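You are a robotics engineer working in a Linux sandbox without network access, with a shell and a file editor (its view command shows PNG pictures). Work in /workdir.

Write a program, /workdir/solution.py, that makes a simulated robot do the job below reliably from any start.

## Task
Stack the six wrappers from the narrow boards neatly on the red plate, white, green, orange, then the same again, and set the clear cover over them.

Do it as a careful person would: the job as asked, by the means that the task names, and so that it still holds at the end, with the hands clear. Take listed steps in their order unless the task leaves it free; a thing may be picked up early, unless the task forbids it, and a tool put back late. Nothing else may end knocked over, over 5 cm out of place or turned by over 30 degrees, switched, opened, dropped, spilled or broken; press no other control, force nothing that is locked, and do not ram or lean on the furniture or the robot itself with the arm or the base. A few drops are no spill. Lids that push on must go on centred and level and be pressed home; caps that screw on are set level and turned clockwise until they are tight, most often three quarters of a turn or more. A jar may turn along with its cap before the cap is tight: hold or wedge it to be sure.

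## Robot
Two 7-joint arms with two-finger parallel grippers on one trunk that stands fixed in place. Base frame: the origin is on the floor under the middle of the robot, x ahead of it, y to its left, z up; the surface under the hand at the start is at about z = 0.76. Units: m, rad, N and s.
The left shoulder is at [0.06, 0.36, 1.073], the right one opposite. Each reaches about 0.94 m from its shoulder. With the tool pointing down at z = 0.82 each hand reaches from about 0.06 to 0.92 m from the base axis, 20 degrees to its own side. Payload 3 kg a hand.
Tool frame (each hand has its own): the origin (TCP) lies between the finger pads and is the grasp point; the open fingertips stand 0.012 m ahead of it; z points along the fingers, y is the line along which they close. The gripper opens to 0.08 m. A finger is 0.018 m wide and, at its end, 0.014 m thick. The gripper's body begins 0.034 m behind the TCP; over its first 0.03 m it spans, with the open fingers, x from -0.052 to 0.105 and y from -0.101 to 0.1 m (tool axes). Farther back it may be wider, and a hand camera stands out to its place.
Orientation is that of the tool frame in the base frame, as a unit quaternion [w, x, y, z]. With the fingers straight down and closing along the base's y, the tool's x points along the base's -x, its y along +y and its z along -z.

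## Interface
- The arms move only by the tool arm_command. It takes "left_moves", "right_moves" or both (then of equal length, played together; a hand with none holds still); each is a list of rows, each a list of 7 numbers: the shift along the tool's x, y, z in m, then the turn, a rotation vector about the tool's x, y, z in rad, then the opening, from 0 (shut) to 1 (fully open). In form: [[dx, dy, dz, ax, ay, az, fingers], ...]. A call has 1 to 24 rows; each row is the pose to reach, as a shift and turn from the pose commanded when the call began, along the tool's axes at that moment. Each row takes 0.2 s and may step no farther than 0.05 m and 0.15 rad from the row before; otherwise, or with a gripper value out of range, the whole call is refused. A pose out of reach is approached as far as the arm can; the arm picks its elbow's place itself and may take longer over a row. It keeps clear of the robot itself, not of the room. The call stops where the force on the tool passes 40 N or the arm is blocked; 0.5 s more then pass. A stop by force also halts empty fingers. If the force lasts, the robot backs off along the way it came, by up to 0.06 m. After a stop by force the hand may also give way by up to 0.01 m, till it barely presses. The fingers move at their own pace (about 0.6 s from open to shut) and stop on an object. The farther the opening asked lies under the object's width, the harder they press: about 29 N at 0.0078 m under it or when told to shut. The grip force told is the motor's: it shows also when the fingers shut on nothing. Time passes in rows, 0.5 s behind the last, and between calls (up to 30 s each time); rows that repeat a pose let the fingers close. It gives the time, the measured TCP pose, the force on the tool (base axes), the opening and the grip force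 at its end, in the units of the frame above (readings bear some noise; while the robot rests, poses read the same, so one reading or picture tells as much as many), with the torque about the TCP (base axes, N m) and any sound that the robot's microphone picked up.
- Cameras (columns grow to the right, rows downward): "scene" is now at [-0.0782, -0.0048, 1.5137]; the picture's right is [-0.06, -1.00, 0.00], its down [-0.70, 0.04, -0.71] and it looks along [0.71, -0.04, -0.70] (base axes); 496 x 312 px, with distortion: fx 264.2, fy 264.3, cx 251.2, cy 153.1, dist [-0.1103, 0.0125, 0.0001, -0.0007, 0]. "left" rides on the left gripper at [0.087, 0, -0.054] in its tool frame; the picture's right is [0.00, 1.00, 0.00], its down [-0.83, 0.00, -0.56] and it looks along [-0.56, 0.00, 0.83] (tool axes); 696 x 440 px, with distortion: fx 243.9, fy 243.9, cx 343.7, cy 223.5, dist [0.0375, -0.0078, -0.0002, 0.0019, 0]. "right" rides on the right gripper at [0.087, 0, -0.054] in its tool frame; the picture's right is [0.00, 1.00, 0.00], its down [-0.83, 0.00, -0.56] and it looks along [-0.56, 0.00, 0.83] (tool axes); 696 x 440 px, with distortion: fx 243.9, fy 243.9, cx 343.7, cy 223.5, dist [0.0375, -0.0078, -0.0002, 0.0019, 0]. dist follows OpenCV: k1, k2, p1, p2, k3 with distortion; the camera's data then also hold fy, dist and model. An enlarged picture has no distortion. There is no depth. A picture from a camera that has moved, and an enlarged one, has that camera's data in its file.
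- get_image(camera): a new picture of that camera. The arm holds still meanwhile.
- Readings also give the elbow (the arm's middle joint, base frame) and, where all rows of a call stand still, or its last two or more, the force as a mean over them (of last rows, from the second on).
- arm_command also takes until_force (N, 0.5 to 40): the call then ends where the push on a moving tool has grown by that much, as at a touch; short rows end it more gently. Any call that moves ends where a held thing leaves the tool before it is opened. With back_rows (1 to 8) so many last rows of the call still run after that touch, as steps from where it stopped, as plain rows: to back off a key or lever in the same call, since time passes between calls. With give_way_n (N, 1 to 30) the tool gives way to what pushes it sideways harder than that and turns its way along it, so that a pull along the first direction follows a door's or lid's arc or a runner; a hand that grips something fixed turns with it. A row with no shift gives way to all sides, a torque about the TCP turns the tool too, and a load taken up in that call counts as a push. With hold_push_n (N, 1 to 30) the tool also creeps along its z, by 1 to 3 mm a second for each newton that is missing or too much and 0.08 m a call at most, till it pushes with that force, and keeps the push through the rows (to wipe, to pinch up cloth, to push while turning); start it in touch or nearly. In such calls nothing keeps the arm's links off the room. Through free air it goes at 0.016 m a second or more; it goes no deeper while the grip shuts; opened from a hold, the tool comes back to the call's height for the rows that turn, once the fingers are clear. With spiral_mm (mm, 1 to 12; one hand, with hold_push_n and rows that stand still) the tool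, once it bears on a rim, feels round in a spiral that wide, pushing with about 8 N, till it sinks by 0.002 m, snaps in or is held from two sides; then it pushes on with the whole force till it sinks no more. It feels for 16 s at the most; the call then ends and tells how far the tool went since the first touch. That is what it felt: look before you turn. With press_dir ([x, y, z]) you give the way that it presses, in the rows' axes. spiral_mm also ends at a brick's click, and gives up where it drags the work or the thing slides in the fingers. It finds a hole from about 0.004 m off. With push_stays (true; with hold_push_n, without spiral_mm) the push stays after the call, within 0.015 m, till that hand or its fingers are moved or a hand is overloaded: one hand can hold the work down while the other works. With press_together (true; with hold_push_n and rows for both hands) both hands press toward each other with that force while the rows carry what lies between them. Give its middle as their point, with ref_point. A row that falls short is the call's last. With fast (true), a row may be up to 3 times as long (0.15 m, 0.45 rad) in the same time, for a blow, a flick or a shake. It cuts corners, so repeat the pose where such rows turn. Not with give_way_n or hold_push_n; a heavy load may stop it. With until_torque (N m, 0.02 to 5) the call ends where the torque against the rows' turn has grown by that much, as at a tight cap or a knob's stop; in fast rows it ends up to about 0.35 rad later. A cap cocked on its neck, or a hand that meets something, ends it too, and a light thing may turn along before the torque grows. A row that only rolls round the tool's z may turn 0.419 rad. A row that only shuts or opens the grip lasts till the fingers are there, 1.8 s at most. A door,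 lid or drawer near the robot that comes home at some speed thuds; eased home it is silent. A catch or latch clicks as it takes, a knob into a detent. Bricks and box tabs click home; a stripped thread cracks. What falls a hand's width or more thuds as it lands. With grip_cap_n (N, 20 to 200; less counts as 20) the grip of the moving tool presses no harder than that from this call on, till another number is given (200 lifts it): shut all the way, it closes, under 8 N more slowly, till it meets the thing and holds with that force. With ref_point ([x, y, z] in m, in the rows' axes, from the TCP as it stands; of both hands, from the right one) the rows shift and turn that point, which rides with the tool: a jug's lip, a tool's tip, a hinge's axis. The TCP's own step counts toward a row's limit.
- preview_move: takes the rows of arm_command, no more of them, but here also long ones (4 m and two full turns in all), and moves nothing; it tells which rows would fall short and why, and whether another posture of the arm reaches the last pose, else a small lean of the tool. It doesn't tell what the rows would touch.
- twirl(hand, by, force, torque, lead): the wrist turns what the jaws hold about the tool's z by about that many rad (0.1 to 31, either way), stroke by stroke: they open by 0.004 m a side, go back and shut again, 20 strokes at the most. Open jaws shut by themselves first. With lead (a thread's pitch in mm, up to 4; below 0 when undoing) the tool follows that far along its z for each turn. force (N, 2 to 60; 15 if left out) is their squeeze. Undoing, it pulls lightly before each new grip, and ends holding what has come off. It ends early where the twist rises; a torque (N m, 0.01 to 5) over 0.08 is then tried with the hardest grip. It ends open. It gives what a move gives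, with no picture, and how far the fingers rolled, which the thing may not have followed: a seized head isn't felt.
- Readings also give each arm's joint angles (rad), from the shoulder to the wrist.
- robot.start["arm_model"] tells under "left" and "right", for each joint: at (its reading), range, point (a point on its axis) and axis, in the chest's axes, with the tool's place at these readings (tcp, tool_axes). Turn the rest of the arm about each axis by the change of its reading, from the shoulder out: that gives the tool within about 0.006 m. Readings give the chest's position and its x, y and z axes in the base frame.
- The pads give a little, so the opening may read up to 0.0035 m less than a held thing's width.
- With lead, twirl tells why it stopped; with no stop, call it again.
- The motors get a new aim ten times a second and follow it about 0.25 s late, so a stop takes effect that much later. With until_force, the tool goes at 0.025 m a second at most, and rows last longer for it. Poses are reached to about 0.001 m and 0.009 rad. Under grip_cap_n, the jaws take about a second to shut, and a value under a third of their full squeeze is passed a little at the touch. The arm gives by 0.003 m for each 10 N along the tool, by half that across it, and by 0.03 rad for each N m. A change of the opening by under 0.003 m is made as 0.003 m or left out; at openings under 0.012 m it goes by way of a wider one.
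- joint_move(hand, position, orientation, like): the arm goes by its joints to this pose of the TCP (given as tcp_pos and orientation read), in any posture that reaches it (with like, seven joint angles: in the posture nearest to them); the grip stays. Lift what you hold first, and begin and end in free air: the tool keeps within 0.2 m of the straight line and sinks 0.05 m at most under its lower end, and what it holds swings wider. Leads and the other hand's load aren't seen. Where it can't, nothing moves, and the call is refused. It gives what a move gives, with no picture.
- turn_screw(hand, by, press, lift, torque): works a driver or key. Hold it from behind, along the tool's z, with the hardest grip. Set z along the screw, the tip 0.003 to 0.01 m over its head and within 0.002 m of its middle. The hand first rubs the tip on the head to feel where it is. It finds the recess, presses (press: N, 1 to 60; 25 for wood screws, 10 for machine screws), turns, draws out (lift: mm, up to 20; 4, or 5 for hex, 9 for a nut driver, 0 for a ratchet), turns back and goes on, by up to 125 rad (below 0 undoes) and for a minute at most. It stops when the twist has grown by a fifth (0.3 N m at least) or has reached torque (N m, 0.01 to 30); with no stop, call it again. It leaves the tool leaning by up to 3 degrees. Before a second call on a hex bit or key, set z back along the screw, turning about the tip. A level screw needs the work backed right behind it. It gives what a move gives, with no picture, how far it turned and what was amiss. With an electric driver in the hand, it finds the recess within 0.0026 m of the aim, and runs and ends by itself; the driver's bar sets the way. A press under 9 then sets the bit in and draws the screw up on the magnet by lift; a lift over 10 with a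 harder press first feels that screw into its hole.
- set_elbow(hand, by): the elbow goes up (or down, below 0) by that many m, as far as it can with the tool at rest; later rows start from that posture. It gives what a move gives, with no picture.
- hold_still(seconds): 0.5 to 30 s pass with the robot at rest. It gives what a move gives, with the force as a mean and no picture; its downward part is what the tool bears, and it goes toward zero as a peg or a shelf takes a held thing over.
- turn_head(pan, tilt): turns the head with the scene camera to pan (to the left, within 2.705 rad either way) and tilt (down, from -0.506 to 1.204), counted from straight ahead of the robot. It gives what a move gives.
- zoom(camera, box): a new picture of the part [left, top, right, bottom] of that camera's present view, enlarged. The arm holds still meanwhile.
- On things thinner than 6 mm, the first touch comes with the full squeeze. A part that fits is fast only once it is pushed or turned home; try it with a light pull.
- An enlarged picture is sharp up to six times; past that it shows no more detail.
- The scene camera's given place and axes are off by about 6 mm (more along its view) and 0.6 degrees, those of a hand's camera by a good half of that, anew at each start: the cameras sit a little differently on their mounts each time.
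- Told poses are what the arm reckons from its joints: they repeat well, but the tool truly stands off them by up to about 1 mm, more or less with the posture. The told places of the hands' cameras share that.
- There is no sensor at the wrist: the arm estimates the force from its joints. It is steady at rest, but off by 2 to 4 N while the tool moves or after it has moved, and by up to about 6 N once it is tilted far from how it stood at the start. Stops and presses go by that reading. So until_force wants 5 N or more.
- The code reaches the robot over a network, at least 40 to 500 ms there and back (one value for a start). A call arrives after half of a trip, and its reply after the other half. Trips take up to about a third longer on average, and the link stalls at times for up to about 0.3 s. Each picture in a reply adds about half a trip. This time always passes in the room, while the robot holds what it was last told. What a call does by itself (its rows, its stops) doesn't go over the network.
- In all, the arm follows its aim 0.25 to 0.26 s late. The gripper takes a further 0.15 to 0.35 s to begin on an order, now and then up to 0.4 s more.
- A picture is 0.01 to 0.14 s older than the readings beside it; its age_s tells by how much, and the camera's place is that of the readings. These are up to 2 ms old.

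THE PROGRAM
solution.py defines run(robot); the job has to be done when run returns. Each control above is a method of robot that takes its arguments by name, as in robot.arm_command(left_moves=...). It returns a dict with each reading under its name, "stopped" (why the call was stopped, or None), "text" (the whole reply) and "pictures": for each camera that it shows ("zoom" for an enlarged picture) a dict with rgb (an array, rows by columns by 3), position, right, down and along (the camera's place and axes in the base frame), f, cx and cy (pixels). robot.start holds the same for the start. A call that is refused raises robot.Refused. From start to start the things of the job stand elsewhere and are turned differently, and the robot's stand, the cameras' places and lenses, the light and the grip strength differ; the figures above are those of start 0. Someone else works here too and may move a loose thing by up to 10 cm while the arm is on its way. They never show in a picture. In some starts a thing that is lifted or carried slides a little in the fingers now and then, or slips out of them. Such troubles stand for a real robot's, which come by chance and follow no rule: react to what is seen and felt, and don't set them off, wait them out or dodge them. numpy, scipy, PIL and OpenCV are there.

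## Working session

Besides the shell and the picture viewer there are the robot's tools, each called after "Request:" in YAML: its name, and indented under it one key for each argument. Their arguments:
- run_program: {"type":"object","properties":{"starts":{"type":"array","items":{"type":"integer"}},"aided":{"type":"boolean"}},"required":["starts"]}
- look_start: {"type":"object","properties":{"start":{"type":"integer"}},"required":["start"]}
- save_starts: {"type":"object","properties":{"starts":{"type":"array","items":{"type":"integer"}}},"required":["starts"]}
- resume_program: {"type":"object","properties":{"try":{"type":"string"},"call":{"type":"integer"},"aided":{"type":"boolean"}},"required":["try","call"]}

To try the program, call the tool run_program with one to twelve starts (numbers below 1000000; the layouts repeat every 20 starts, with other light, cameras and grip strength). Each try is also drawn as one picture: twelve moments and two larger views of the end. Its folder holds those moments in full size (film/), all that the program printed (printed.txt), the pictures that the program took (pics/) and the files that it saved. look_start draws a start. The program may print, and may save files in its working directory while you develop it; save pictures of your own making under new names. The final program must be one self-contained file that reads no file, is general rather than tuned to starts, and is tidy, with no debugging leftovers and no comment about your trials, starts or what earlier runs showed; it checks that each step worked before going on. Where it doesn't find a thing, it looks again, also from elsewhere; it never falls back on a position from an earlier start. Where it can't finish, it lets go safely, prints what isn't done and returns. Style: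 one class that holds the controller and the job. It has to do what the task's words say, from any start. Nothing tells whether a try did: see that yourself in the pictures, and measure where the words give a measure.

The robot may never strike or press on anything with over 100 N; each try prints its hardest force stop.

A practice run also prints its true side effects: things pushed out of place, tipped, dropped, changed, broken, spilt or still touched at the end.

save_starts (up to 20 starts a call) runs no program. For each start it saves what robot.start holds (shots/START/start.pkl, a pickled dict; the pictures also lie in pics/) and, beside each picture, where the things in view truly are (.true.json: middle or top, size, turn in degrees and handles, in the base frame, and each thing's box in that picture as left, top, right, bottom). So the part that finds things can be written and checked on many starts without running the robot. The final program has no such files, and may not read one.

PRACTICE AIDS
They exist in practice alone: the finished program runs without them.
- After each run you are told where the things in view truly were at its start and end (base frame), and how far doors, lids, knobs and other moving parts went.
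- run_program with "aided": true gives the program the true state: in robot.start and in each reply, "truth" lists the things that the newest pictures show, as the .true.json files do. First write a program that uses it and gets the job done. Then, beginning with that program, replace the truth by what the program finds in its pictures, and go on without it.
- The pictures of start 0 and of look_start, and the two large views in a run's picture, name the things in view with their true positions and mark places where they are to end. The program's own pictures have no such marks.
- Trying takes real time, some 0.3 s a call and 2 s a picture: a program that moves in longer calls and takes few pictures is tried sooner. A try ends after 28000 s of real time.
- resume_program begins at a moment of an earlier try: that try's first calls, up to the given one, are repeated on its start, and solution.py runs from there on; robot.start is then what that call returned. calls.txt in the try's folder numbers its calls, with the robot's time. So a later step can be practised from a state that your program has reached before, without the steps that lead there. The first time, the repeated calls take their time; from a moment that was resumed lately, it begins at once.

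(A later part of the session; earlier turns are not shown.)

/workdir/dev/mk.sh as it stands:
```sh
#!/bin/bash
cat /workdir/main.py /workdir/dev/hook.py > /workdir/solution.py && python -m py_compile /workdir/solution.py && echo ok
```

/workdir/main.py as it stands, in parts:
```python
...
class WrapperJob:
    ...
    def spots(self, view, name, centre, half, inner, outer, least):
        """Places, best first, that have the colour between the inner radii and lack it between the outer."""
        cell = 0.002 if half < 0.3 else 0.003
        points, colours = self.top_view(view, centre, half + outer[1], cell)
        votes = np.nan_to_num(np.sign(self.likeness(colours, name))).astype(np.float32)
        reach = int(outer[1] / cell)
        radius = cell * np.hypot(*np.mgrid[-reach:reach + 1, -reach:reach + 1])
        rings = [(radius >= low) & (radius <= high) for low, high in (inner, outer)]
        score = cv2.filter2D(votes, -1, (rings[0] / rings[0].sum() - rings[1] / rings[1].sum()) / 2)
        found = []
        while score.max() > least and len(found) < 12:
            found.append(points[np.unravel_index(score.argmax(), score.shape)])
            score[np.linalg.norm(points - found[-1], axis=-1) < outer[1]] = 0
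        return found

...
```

View /tmp/m.png

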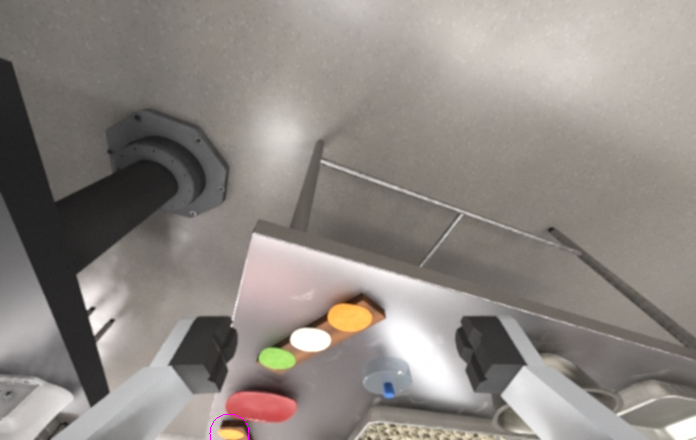

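```bash
cd /workdir && python - <<'EOF'
s=open('main.py').read()
s=s.replace('''        found = []
        while score.max() > least''','''        sight = view.origin - points
        score[np.linalg.norm(sight, axis=-1) > 3 * sight[..., 2]] = 0  # too flat a view to place things
        found = []
        while score.max() > least''')
open('main.py','w').write(s)
EOF
dev/mk.sh; python dev/vis_test.py | tail -13
```

```text
ok
0: s3PK r5P- l3PK | 1: s3PK r6P- l3-K | 2: s2PK r6PK l1PK | 3: s3PK r6PK l3P-
4: s3PK r0PK l3PK | 5: s1PK r6PK l3PK | 6: s3PK r6PK l3PK | 7: s3PK r6PK l3PK
8: s2PK r5P- l2PK | 9: s2PK r5PK l2P- | 10: s1PK r4PK l3PK | 11: s2PK r5PK l3PK
12: s3PK r6PK l4PK | 13: s1PK r6PK l3P- | 14: s3PK r4PK l3-K | 15: s3PK r5PK l3P-
16: s1PK r6PK l3P- | 17: s3PK r6PK l3PK | 18: s4PK r6PK l3P- | 19: s3PK r5PK l3PK
ws 49 mean [ 3.6  2.6 43.3 -0.6 21.6 50.6] sd [9.  5.6 0.8 1.  2.2 5.1] min [-14.4  -7.6  41.6  -4.3  17.4  39. ] max [23.5 15.  44.8  1.4 26.6 60. ]
ps 20 mean [4.6 2.5] sd [8.9 6. ] min [-12.5  -7.6] max [21.3 14.3]
ks 20 mean [0.5 1.5] sd [12.   6.8] min [-23.  -9.] max [23. 15.]
wh 161 mean [-0.7 -0.7 41.5 -0.2 18.3 54.9] sd [3.  4.4 1.3 0.8 2.4 8.5] min [ -9.  -13.   38.9  -2.9   7.3  31. ] max [ 9.9 14.3 44.8  2.  23.8 85. ]
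ph 38 mean [-2.1  2.9] sd [5.  6.1] min [-16.5 -10.3] max [ 6.5 21.2]
kh 31 mean [-7.9 -4. ] sd [5.5 6.2] min [-20. -18.] max [5. 8.]
0.5889870762825012
```

Request:
run_program:
  starts: [13,14,15,16,17,18,19]
  aided: true

```text
start 13: the program ran to its end; ended at 289 s after 168 calls; force stops 0; side effects: none; picture: runs/019_start13/film.png
truly, at the start (base frame, m): white wrapper middle [0.594, 0.014, 0.78], its own corners [[0.618, -0.018, 0.781], [0.626, 0.038, 0.781], [0.571, 0.046, 0.78], [0.561, -0.01, 0.78]], 100% lying open; white wrapper middle [0.69, -0.711, 0.78], its own corners [[0.723, -0.735, 0.781], [0.713, -0.679, 0.781], [0.658, -0.688, 0.78], [0.667, -0.744, 0.78]], 100% lying open; green wrapper middle [0.578, -0.09, 0.78], its own corners [[0.602, -0.122, 0.781], [0.609, -0.067, 0.781], [0.554, -0.057, 0.78], [0.547, -0.113, 0.78]], 100% lying open; green wrapper middle [0.673, -0.608, 0.78], its own corners [[0.705, -0.631, 0.781], [0.696, -0.575, 0.781], [0.641, -0.585, 0.78], [0.649, -0.641, 0.78]], 100% lying open; orange wrapper middle [0.61, 0.118, 0.78], its own corners [[0.634, 0.086, 0.781], [0.642, 0.142, 0.781], [0.587, 0.149, 0.78], [0.577, 0.094, 0.78]], 100% lying open; orange wrapper middle [0.655, -0.504, 0.78], its own corners [[0.688, -0.527, 0.781], [0.678, -0.472, 0.781], [0.622, -0.48, 0.78], [0.632, -0.537, 0.78]], 100% lying open; clear cover middle [0.863, 0.011, 0.788], turned 141.0 degrees; red plate middle [0.648, -0.298, 0.77], turned -84.0 degrees; narrow board middle [0.607, 0.012, 0.77], turned -99.0 degrees; narrow board middle [0.686, -0.606, 0.77], turned -80.0 degrees
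truly, at the end (base frame, m): white wrapper middle [0.649, -0.298, 0.773], its own corners [[0.68, -0.324, 0.773], [0.675, -0.268, 0.773], [0.619, -0.272, 0.773], [0.623, -0.328, 0.773]], 100% lying open; green wrapper middle [0.644, -0.299, 0.77], its own corners [[0.674, -0.325, 0.77], [0.669, -0.269, 0.77], [0.612, -0.272, 0.77], [0.618, -0.328, 0.77]], 100% lying open; green wrapper middle [0.645, -0.298, 0.774], its own corners [[0.676, -0.323, 0.774], [0.671, -0.267, 0.774], [0.615, -0.273, 0.774], [0.619, -0.33, 0.774]], 100% lying open; orange wrapper middle [0.648, -0.299, 0.776], its own corners [[0.678, -0.326, 0.776], [0.675, -0.269, 0.776], [0.619, -0.273, 0.776], [0.621, -0.329, 0.776]], 100% lying open; orange wrapper middle [0.645, -0.3, 0.772], its own corners [[0.675, -0.327, 0.771], [0.671, -0.271, 0.772], [0.615, -0.273, 0.771], [0.619, -0.329, 0.772]], 100% lying open; clear cover middle [0.649, -0.298, 0.797], turned 117.0 degrees; red plate middle [0.648, -0.298, 0.77], turned -85.0 degrees; narrow board middle [0.686, -0.606, 0.77], turned -80.0 degrees

start 14: the program ran to its end; ended at 119 s after 65 calls; force stops 0; side effects: none; picture: runs/019_start14/film.png
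truly, at the start (base frame, m): white wrapper middle [0.449, 0.159, 0.78], its own corners [[0.48, 0.134, 0.781], [0.473, 0.19, 0.781], [0.418, 0.183, 0.78], [0.424, 0.127, 0.78]], 100% lying open; white wrapper middle [0.478, -0.591, 0.78], its own corners [[0.508, -0.618, 0.781], [0.504, -0.562, 0.781], [0.448, -0.565, 0.78], [0.451, -0.621, 0.78]], 100% lying open; green wrapper middle [0.461, 0.055, 0.78], its own corners [[0.493, 0.03, 0.781], [0.485, 0.085, 0.781], [0.429, 0.08, 0.78], [0.437, 0.024, 0.78]], 100% lying open; green wrapper middle [0.472, -0.486, 0.78], its own corners [[0.501, -0.512, 0.781], [0.499, -0.456, 0.781], [0.443, -0.46, 0.78], [0.444, -0.517, 0.78]], 100% lying open; orange wrapper middle [0.437, 0.263, 0.78], its own corners [[0.468, 0.239, 0.781], [0.461, 0.295, 0.781], [0.406, 0.287, 0.78], [0.411, 0.231, 0.78]], 100% lying open; orange wrapper middle [0.466, -0.381, 0.78], its own corners [[0.496, -0.408, 0.781], [0.492, -0.352, 0.781], [0.436, -0.354, 0.78], [0.44, -0.411, 0.78]], 100% lying open; clear cover middle [0.684, 0.207, 0.788], turned 64.0 degrees; red plate middle [0.476, -0.169, 0.77], turned -91.0 degrees; narrow board middle [0.462, 0.161, 0.77], turned -83.0 degrees; dumpling middle [0.806, -0.133, 0.772]; dumpling middle [0.822, -0.201, 0.774]; dumpling middle [0.842, -0.123, 0.772]; dumpling middle [0.829, -0.272, 0.774]; dumpling middle [0.856, -0.193, 0.774]; narrow board middle [0.485, -0.485, 0.77], turned -87.0 degrees; dumpling middle [0.878, -0.127, 0.773]
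truly, at the end (base frame, m): white wrapper middle [0.476, -0.167, 0.769], its own corners [[0.472, -0.207, 0.769], [0.515, -0.171, 0.769], [0.48, -0.128, 0.769], [0.435, -0.163, 0.769]], 100% lying open; white wrapper middle [0.478, -0.591, 0.78], its own corners [[0.508, -0.618, 0.781], [0.504, -0.562, 0.781], [0.448, -0.565, 0.78], [0.451, -0.621, 0.78]], 100% lying open; green wrapper middle [0.461, 0.055, 0.78], its own corners [[0.493, 0.03, 0.781], [0.485, 0.085, 0.781], [0.429, 0.08, 0.78], [0.437, 0.024, 0.78]], 100% lying open; green wrapper middle [0.472, -0.486, 0.78], its own corners [[0.501, -0.512, 0.781], [0.499, -0.456, 0.781], [0.443, -0.46, 0.78], [0.444, -0.517, 0.78]], 100% lying open; orange wrapper middle [0.437, 0.263, 0.78], its own corners [[0.468, 0.239, 0.781], [0.461, 0.295, 0.781], [0.406, 0.287, 0.78], [0.411, 0.231, 0.78]], 100% lying open; orange wrapper middle [0.466, -0.381, 0.78], its own corners [[0.496, -0.408, 0.781], [0.492, -0.352, 0.781], [0.436, -0.354, 0.78], [0.44, -0.411, 0.78]], 100% lying open; clear cover middle [0.684, 0.207, 0.788], turned 64.0 degrees; red plate middle [0.476, -0.169, 0.77], turned -91.0 degrees; narrow board middle [0.485, -0.485, 0.77], turned -87.0 degrees; filling paddle middle [0.809, -0.736, 0.851], turned 96.0 degrees; finished dumpling wrapper middle [0.826, -0.484, 0.761], its own corners [[0.855, -0.514, 0.761], [0.853, -0.457, 0.761], [0.795, -0.454, 0.761], [0.797, -0.513, 0.761]], 100% lying open; finished dumpling wrapper middle [0.867, -0.505, 0.761], its own corners [[0.894, -0.535, 0.761], [0.894, -0.472, 0.761], [0.836, -0.479, 0.762], [0.836, -0.533, 0.761]], 100% lying open; dumpling middle [0.841, -0.408, 0.774]; second roller swivel middle [0.723, -0.875, 0.781], turned to 0.0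 degrees (shut 0.0, open 360.0); full basin of greens middle [0.906, -0.726, 0.805], turned 90.0 degrees; dumpling middle [0.877, -0.402, 0.775]
truly, parts that move: second roller swivel turns from 0 (shut) to 360 (open) degrees: 0 at the start, 0 to 0 on the way, 0 at the end

start 15: the program ran to its end; ended at 286 s after 162 calls; force stops 0; side effects: none; picture: runs/019_start15/film.png
truly, at the start (base frame, m): white wrapper middle [0.565, 0.133, 0.78], its own corners [[0.592, 0.104, 0.781], [0.595, 0.16, 0.781], [0.539, 0.163, 0.78], [0.535, 0.106, 0.78]], 100% lying open; white wrapper middle [0.672, -0.598, 0.78], its own corners [[0.7, -0.627, 0.781], [0.7, -0.57, 0.781], [0.644, -0.569, 0.78], [0.643, -0.626, 0.78]], 100% lying open; green wrapper middle [0.56, 0.028, 0.78], its own corners [[0.587, -0.002, 0.781], [0.588, 0.054, 0.781], [0.532, 0.059, 0.78], [0.53, 0.002, 0.78]], 100% lying open; green wrapper middle [0.673, -0.493, 0.78], its own corners [[0.701, -0.521, 0.781], [0.702, -0.465, 0.781], [0.646, -0.465, 0.78], [0.644, -0.522, 0.78]], 100% lying open; orange wrapper middle [0.571, 0.238, 0.78], its own corners [[0.598, 0.208, 0.781], [0.601, 0.265, 0.781], [0.545, 0.267, 0.78], [0.541, 0.211, 0.78]], 100% lying open; orange wrapper middle [0.675, -0.388, 0.78], its own corners [[0.703, -0.417, 0.781], [0.703, -0.361, 0.781], [0.646, -0.359, 0.78], [0.646, -0.416, 0.78]], 100% lying open; clear cover middle [0.75, 0.038, 0.788], turned 29.0 degrees; red plate middle [0.624, -0.197, 0.77], turned -99.0 degrees; narrow board middle [0.578, 0.133, 0.77], turned -93.0 degrees
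truly, at the end (base frame, m): white wrapper middle [0.624, -0.202, 0.773], its own corners [[0.658, -0.222, 0.773], [0.644, -0.168, 0.773], [0.59, -0.182, 0.773], [0.603, -0.238, 0.773]], 100% lying open; white wrapper middle [0.626, -0.198, 0.769], its own corners [[0.661, -0.22, 0.769], [0.647, -0.165, 0.769], [0.593, -0.177, 0.769], [0.605, -0.232, 0.769]], 100% lying open; green wrapper middle [0.625, -0.204, 0.774], its own corners [[0.66, -0.225, 0.774], [0.645, -0.171, 0.774], [0.59, -0.182, 0.774], [0.605, -0.237, 0.774]], 100% lying open; green wrapper middle [0.624, -0.201, 0.77], its own corners [[0.658, -0.22, 0.77], [0.644, -0.166, 0.77], [0.59, -0.182, 0.77], [0.603, -0.237, 0.77]], 100% lying open; orange wrapper middle [0.626, -0.203, 0.776], its own corners [[0.655, -0.23, 0.776], [0.653, -0.174, 0.776], [0.598, -0.176, 0.776], [0.598, -0.233, 0.776]], 100% lying open; orange wrapper middle [0.627, -0.201, 0.771], its own corners [[0.662, -0.221, 0.771], [0.647, -0.167, 0.772], [0.592, -0.18, 0.771], [0.607, -0.235, 0.771]], 100% lying open; clear cover middle [0.625, -0.201, 0.797], turned 15.0 degrees; red plate middle [0.624, -0.197, 0.77], turned -99.0 degrees; narrow board middle [0.686, -0.493, 0.77], turned -91.0 degrees; filling paddle middle [0.909, -0.786, 0.851], turned 96.0 degrees; finished dumpling wrapper middle [0.925, -0.535, 0.761], its own corners [[0.955, -0.564, 0.761], [0.953, -0.507, 0.761], [0.895, -0.505, 0.761], [0.897, -0.563, 0.761]], 100% lying open
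truly, parts that move: second roller swivel turns from 0 (shut) to 360 (open) degrees: 0 at the start, 0 to 0 on the way, 0 at the end

start 16: the program ran to its end; ended at 359 s after 184 calls; force stops 0; side effects: none; picture: runs/019_start16/film.png
truly, at the start (base frame, m): white wrapper middle [0.492, 0.142, 0.78], its own corners [[0.525, 0.121, 0.781], [0.513, 0.175, 0.781], [0.459, 0.163, 0.78], [0.47, 0.107, 0.78]], 100% lying open; white wrapper middle [0.649, -0.573, 0.78], its own corners [[0.685, -0.591, 0.781], [0.667, -0.538, 0.781], [0.614, -0.555, 0.78], [0.631, -0.608, 0.78]], 100% lying open; green wrapper middle [0.515, 0.039, 0.78], its own corners [[0.549, 0.018, 0.781], [0.535, 0.072, 0.781], [0.48, 0.062, 0.78], [0.493, 0.006, 0.78]], 100% lying open; green wrapper middle [0.616, -0.473, 0.78], its own corners [[0.651, -0.491, 0.781], [0.635, -0.437, 0.781], [0.582, -0.455, 0.78], [0.598, -0.51, 0.78]], 100% lying open; orange wrapper middle [0.469, 0.244, 0.78], its own corners [[0.503, 0.223, 0.781], [0.491, 0.278, 0.781], [0.436, 0.265, 0.78], [0.447, 0.21, 0.78]], 100% lying open; orange wrapper middle [0.584, -0.373, 0.78], its own corners [[0.62, -0.391, 0.781], [0.602, -0.338, 0.781], [0.547, -0.355, 0.78], [0.566, -0.409, 0.78]], 100% lying open; clear cover middle [0.771, 0.089, 0.788], turned -109.0 degrees; red plate middle [0.583, -0.152, 0.77], turned -1.0 degrees; narrow board middle [0.505, 0.145, 0.77], turned -78.0 degrees
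truly, at the end (base frame, m): white wrapper middle [0.589, -0.151, 0.773], its own corners [[0.626, -0.168, 0.773], [0.604, -0.115, 0.773], [0.552, -0.136, 0.773], [0.573, -0.188, 0.773]], 100% lying open; green wrapper middle [0.587, -0.151, 0.774], its own corners [[0.586, -0.192, 0.774], [0.625, -0.153, 0.774], [0.588, -0.11, 0.774], [0.547, -0.15, 0.774]], 100% lying open; green wrapper middle [0.584, -0.15, 0.77], its own corners [[0.62, -0.166, 0.77], [0.601, -0.113, 0.77], [0.549, -0.135, 0.77], [0.568, -0.188, 0.77]], 100% lying open; orange wrapper middle [0.588, -0.152, 0.771], its own corners [[0.589, -0.192, 0.771], [0.628, -0.151, 0.771], [0.587, -0.113, 0.771], [0.547, -0.153, 0.771]], 100% lying open; orange wrapper middle [0.586, -0.151, 0.776], its own corners [[0.622, -0.168, 0.776], [0.602, -0.116, 0.776], [0.549, -0.135, 0.777], [0.57, -0.188, 0.778]], 100% lying open; clear cover middle [0.585, -0.15, 0.797], turned -133.0 degrees; red plate middle [0.583, -0.152, 0.77], turned -1.0 degrees; narrow board middle [0.629, -0.469, 0.77], turned -72.0 degrees; filling paddle middle [0.859, -0.736, 0.851], turned 96.0 degrees; finished dumpling wrapper middle [0.876, -0.484, 0.761], its own corners [[0.905, -0.514, 0.761], [0.903, -0.457, 0.761], [0.845, -0.454, 0.761], [0.847, -0.513, 0.761]], 100% lying open; second roller swivel middle [0.773, -0.875, 0.781], turned to 0.0 degrees (shut 0.0, open 360.0); finished dumpling wrapper middle [0.917, -0.505, 0.761], its own corners [[0.944, -0.534, 0.761], [0.944, -0.472, 0.761], [0.886, -0.479, 0.762], [0.886, -0.533, 0.761]], 100% lying open; dumpling middle [0.891, -0.408, 0.774]
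truly, parts that move: second roller swivel turns from 0 (shut) to 360 (open) degrees: 0 at the start, 0 to 0 on the way, 0 at the end

start 17: the program ran to its end; ended at 272 s after 156 calls; force stops 0; side effects: none; picture: runs/019_start17/film.png
truly, at the start (base frame, m): white wrapper middle [0.571, 0.065, 0.78], its own corners [[0.592, 0.032, 0.781], [0.604, 0.087, 0.781], [0.55, 0.099, 0.78], [0.536, 0.043, 0.78]], 100% lying open; white wrapper middle [0.623, -0.658, 0.78], its own corners [[0.661, -0.673, 0.781], [0.638, -0.621, 0.781], [0.586, -0.643, 0.78], [0.608, -0.695, 0.78]], 100% lying open; green wrapper middle [0.548, -0.037, 0.78], its own corners [[0.57, -0.071, 0.781], [0.581, -0.016, 0.781], [0.526, -0.002, 0.78], [0.515, -0.058, 0.78]], 100% lying open; green wrapper middle [0.582, -0.561, 0.78], its own corners [[0.618, -0.576, 0.781], [0.597, -0.524, 0.781], [0.546, -0.547, 0.78], [0.566, -0.6, 0.78]], 100% lying open; orange wrapper middle [0.594, 0.168, 0.78], its own corners [[0.615, 0.134, 0.781], [0.628, 0.19, 0.781], [0.573, 0.201, 0.78], [0.559, 0.146, 0.78]], 100% lying open; orange wrapper middle [0.541, -0.464, 0.78], its own corners [[0.578, -0.48, 0.781], [0.556, -0.428, 0.781], [0.504, -0.449, 0.78], [0.526, -0.501, 0.78]], 100% lying open; clear cover middle [0.742, -0.02, 0.788], turned 73.0 degrees; red plate middle [0.59, -0.246, 0.77], turned -83.0 degrees; narrow board middle [0.584, 0.063, 0.77], turned -103.0 degrees; narrow board middle [0.594, -0.556, 0.77], turned -67.0 degrees; dumpling middle [0.906, -0.233, 0.772]; dumpling middle [0.922, -0.302, 0.774]
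truly, at the end (base frame, m): white wrapper middle [0.595, -0.246, 0.773], its own corners [[0.627, -0.269, 0.773], [0.617, -0.214, 0.773], [0.562, -0.224, 0.773], [0.571, -0.28, 0.773]], 100% lying open; green wrapper middle [0.593, -0.246, 0.774], its own corners [[0.626, -0.269, 0.774], [0.616, -0.214, 0.775], [0.56, -0.222, 0.774], [0.571, -0.278, 0.774]], 100% lying open; green wrapper middle [0.591, -0.247, 0.77], its own corners [[0.624, -0.269, 0.77], [0.614, -0.214, 0.77], [0.559, -0.225, 0.77], [0.568, -0.281, 0.77]], 100% lying open; orange wrapper middle [0.592, -0.247, 0.776], its own corners [[0.624, -0.27, 0.776], [0.615, -0.214, 0.776], [0.56, -0.224, 0.776], [0.568, -0.28, 0.776]], 100% lying open; orange wrapper middle [0.594, -0.247, 0.772], its own corners [[0.627, -0.269, 0.771], [0.616, -0.214, 0.771], [0.56, -0.224, 0.772], [0.572, -0.28, 0.772]], 100% lying open; clear cover middle [0.593, -0.246, 0.797], turned 58.0 degrees; red plate middle [0.59, -0.246, 0.77], turned -83.0 degrees; narrow board middle [0.594, -0.556, 0.77], turned -67.0 degrees; finished dumpling wrapper middle [0.925, -0.585, 0.761], its own corners [[0.955, -0.614, 0.761], [0.953, -0.557, 0.761], [0.895, -0.555, 0.761], [0.897, -0.613, 0.761]], 100% lying open; dumpling middle [0.941, -0.508, 0.774]; dumpling middle [0.929, -0.439, 0.773]; filling paddle middle [0.909, -0.836, 0.851], turned 96.0 degrees
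truly, parts that move: second roller swivel turns from 0 (shut) to 360 (open) degrees: 0 at the start, 0 to 0 on the way, 0 at the end

start 18: the program ran to its end; ended at 302 s after 178 calls; force stops 0; side effects: none; picture: runs/019_start18/film.png
truly, at the start (base frame, m): white wrapper middle [0.599, 0.172, 0.78], its own corners [[0.626, 0.143, 0.781], [0.628, 0.199, 0.781], [0.572, 0.201, 0.78], [0.569, 0.144, 0.78]], 100% lying open; white wrapper middle [0.577, -0.497, 0.78], its own corners [[0.594, -0.534, 0.781], [0.613, -0.48, 0.781], [0.56, -0.461, 0.78], [0.541, -0.514, 0.78]], 100% lying open; green wrapper middle [0.595, 0.067, 0.78], its own corners [[0.623, 0.037, 0.781], [0.623, 0.093, 0.781], [0.567, 0.097, 0.78], [0.566, 0.04, 0.78]], 100% lying open; green wrapper middle [0.612, -0.398, 0.78], its own corners [[0.629, -0.433, 0.781], [0.649, -0.38, 0.781], [0.595, -0.363, 0.78], [0.575, -0.416, 0.78]], 100% lying open; orange wrapper middle [0.603, 0.277, 0.78], its own corners [[0.63, 0.247, 0.781], [0.632, 0.304, 0.781], [0.576, 0.305, 0.78], [0.573, 0.249, 0.78]], 100% lying open; orange wrapper middle [0.647, -0.299, 0.78], its own corners [[0.665, -0.335, 0.781], [0.683, -0.282, 0.781], [0.63, -0.262, 0.78], [0.611, -0.316, 0.78]], 100% lying open; clear cover middle [0.747, 0.169, 0.788], turned 164.0 degrees; red plate middle [0.629, -0.1, 0.77], turned -92.0 degrees; narrow board middle [0.612, 0.171, 0.77], turned -92.0 degrees; narrow board middle [0.624, -0.402, 0.77], turned -110.0 degrees; dumpling middle [0.906, -0.083, 0.772]; dumpling middle [0.922, -0.152, 0.774]; dumpling middle [0.929, -0.222, 0.774]; dumpling middle [0.929, -0.289, 0.773]; dumpling middle [0.942, -0.074, 0.772]; dumpling middle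 [0.956, -0.143, 0.774]
truly, at the end (base frame, m): white wrapper middle [0.627, -0.099, 0.773], its own corners [[0.63, -0.139, 0.773], [0.667, -0.096, 0.773], [0.624, -0.06, 0.773], [0.586, -0.102, 0.773]], 100% lying open; white wrapper middle [0.629, -0.098, 0.769], its own corners [[0.667, -0.113, 0.769], [0.644, -0.061, 0.769], [0.593, -0.083, 0.769], [0.614, -0.135, 0.769]], 100% lying open; green wrapper middle [0.623, -0.099, 0.774], its own corners [[0.626, -0.139, 0.774], [0.662, -0.096, 0.774], [0.621, -0.057, 0.774], [0.584, -0.101, 0.774]], 100% lying open; orange wrapper middle [0.627, -0.103, 0.771], its own corners [[0.632, -0.142, 0.771], [0.668, -0.098, 0.772], [0.623, -0.064, 0.771], [0.587, -0.107, 0.772]], 100% lying open; orange wrapper middle [0.626, -0.098, 0.776], its own corners [[0.664, -0.111, 0.776], [0.639, -0.061, 0.776], [0.587, -0.084, 0.776], [0.612, -0.135, 0.776]], 100% lying open; clear cover middle [0.626, -0.099, 0.797], turned 141.0 degrees; red plate middle [0.629, -0.1, 0.77], turned -92.0 degrees; narrow board middle [0.624, -0.402, 0.77], turned -110.0 degrees; filling paddle middle [0.909, -0.686, 0.851], turned 96.0 degrees
truly, parts that move: second roller swivel turns from 0 (shut) to 360 (open) degrees: 0 at the start, 0 to 0 on the way, 0 at the end

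start 19: the program ran to its end; ended at 369 s after 172 calls; force stops 0; side effects: none; picture: runs/019_start19/film.png
truly, at the start (base frame, m): white wrapper middle [0.593, 0.128, 0.78], its own corners [[0.615, 0.094, 0.781], [0.627, 0.149, 0.781], [0.572, 0.161, 0.78], [0.559, 0.105, 0.78]], 100% lying open; white wrapper middle [0.668, -0.626, 0.78], its own corners [[0.691, -0.66, 0.781], [0.701, -0.604, 0.781], [0.646, -0.593, 0.78], [0.635, -0.649, 0.78]], 100% lying open; green wrapper middle [0.571, 0.025, 0.78], its own corners [[0.593, -0.009, 0.781], [0.604, 0.046, 0.781], [0.549, 0.06, 0.78], [0.538, 0.003, 0.78]], 100% lying open; green wrapper middle [0.688, -0.523, 0.78], its own corners [[0.71, -0.556, 0.781], [0.721, -0.5, 0.781], [0.666, -0.491, 0.78], [0.654, -0.546, 0.78]], 100% lying open; orange wrapper middle [0.615, 0.23, 0.78], its own corners [[0.637, 0.197, 0.781], [0.649, 0.252, 0.781], [0.594, 0.263, 0.78], [0.581, 0.208, 0.78]], 100% lying open; orange wrapper middle [0.708, -0.42, 0.78], its own corners [[0.73, -0.453, 0.781], [0.74, -0.398, 0.781], [0.685, -0.386, 0.78], [0.675, -0.442, 0.78]], 100% lying open; clear cover middle [0.769, 0.207, 0.788], turned 89.0 degrees; red plate middle [0.75, -0.213, 0.77], turned -176.0 degrees; narrow board middle [0.606, 0.125, 0.77], turned -102.0 degrees; dumpling middle [0.956, -0.183, 0.772]
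truly, at the end (base frame, m): white wrapper middle [0.749, -0.214, 0.773], its own corners [[0.782, -0.237, 0.773], [0.771, -0.182, 0.773], [0.716, -0.192, 0.773], [0.726, -0.248, 0.773]], 100% lying open; green wrapper middle [0.75, -0.215, 0.774], its own corners [[0.783, -0.239, 0.774], [0.773, -0.183, 0.774], [0.717, -0.191, 0.774], [0.727, -0.247, 0.774]], 100% lying open; orange wrapper middle [0.752, -0.214, 0.776], its own corners [[0.774, -0.247, 0.776], [0.785, -0.192, 0.776], [0.73, -0.182, 0.776], [0.718, -0.237, 0.776]], 100% lying open; orange wrapper middle [0.75, -0.215, 0.772], its own corners [[0.783, -0.238, 0.771], [0.772, -0.183, 0.771], [0.716, -0.192, 0.771], [0.727, -0.248, 0.771]], 100% lying open; clear cover middle [0.758, -0.206, 0.798], turned 82.0 degrees; red plate middle [0.75, -0.213, 0.77], turned -176.0 degrees; narrow board middle [0.701, -0.526, 0.77], turned -101.0 degrees
```

```bash
cd /workdir && python dev/summ.py '019_*'
```

```text
019_start13 | wR (-0,1) =-1,-1 | gR (-3,-1) =-3,-1 | oR (0,-2) =-1,-3 | wR (5,-0) (-4,0) (3,-0) =4,-0 | gR (-1,1) =-2,0 | oR (3,0) =2,-1
    w[0 0] g[-4 -1] o[-3 -2] w[1 0] g[-3 0] o[0 -1]  13:survey6 144:knob 146:knob 155:touch 163:knob 165:knob DONE 289s
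019_start14 | wL (-1,0) =-2,1
    w[0 2]  13:survey6 
      [ 56   100]    TEXT right hand out of reach, approached as far as the arm can: row 8 (row 8: the arm would meet the robot's body; short by 0.019 m and 0.0 rad)
      
      [ 56   100]    move short right [-0.2  0.6 19.  -0.9 -0.9  0.9  0. ] [-2.45, 0.18, 1.76, 2.95, -0.85, -0.27, -1.48]
      
      [ 59   107]    TEXT right hand out of reach, approached as far as the arm can: row 8 (row 8: the arm would meet the robot's body; short by 0.018 m and 0.0 rad)
      
      [ 59   107]    move short right [ 0.  -0.2 17.8  3.6  0.7  0.7  0. ] [-2.42, 0.17, 1.72, 2.95, -0.86, -0.29, -1.47]
      
      [ 62   113]    TEXT right hand out of reach, approached as far as the arm can: row 8 (row 8: the arm would meet the robot's body; short by 0.018 m and 0.0 rad)
      
      [ 62   113]    move short right [ 0.5 -0.4 18.   2.1 -0.9 -1.2  0. ] [-2.42, 0.17, 1.73, 2.95, -0.86, -0.28, -1.47]
      
      Not done: the right arm does not get to [ 0.4 -0.5  0.9]. 1 of 6 wrappers are stacked.
      119s
019_start15 | wR (1,-2) =1,-3 | gR (-4,-1) =-3,-2 | oR gap2.0>1.7 (3,-1) =1,-2 | wR (-2,-0) =-3,-2 | gR (-2,-3) =-1,-3 | oR (4,-2) (2,-0) =0,-1
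    w[2 -1] g[0 -4] o[3 -4] w[0 -5] g[1 -7] o[2 -6]  13:survey6 134:knob 136:knob 143:knob 145:knob 154:touch 157:knob 159:knob DONE 286s
019_start16 | wL (-2,2) =-1,2 | gR (-1,-0) =-1,-1 | oL (1,2) =2,1 | wR (3,-2) =2,-2 | gL (-3,-1) =-1,1 | oR (-5,-0) (-1,-0) =-2,-0
    w[2 2] g[1 2] o[5 0] w[6 1] g[4 1] o[3 1]  20:survey6 160:knob 162:knob 171:touch 179:knob 181:knob DONE 359s
019_start17 | wR (0,-3) =0,-2 | gR (-5,-1) (-1,0) =-0,-1 | oR (2,-1) =2,-1 | wR (-4,-0) (1,-1) =2,-1 | gR (1,-0) =0,-1 | oR (0,-1) =-0,-0
    w[1 -1] g[1 -1] o[4 -1] w[5 0] g[3 0] o[2 -1]  
      [  1     1] refused it found no way there; nothing moved
      12:survey6 136:knob 138:knob 147:touch 150:knob 152:knob DONE 272s
019_start18 | wR (2,0) =0,0 | gR (-2,-1) =-3,-2 | oL (3,-2) =1,-2 | wL gap1.7>1.4 (7,-1) (0,-1) =-3,2 | gL (-2,-3) =-4,-1 | oR (2,1) =-1,1
    w[0 2] g[-2 -1] o[-2 -3] w[-2 1] g[-6 1] o[-3 2]  20:survey6 154:knob 156:knob 165:touch 173:knob 175:knob DONE 302s
019_start19 | wR (-0,-3) =0,-2 | gR (-4,-0) =-2,-0 | oR (-3,-2) =-2,-1 | wR (-4,0) =-3,-0 | gR (-1,-0) =-0,-1 | oR (1,-1) =1,-1
    w[2 0] g[0 0] o[0 -3] w[-1 -2] g[0 -2] o[2 -1]  13:survey6 128:knob 130:knob 
      [135   292]    STOP arm_command stopped in row 3 (left hand): the held thing left the tool; the commanded pose is now the measured one
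      
      [135   292]    move short left [ 16.5 391.2   0.7 450.6 137.2 294.3   0. ] [-0.66, 1.12, 1.0, 1.74, -1.98, 0.5, -1.92]
      143:knob 149:survey0 153:knob 155:knob 164:touch 167:knob 169:knob DONE 368s
```

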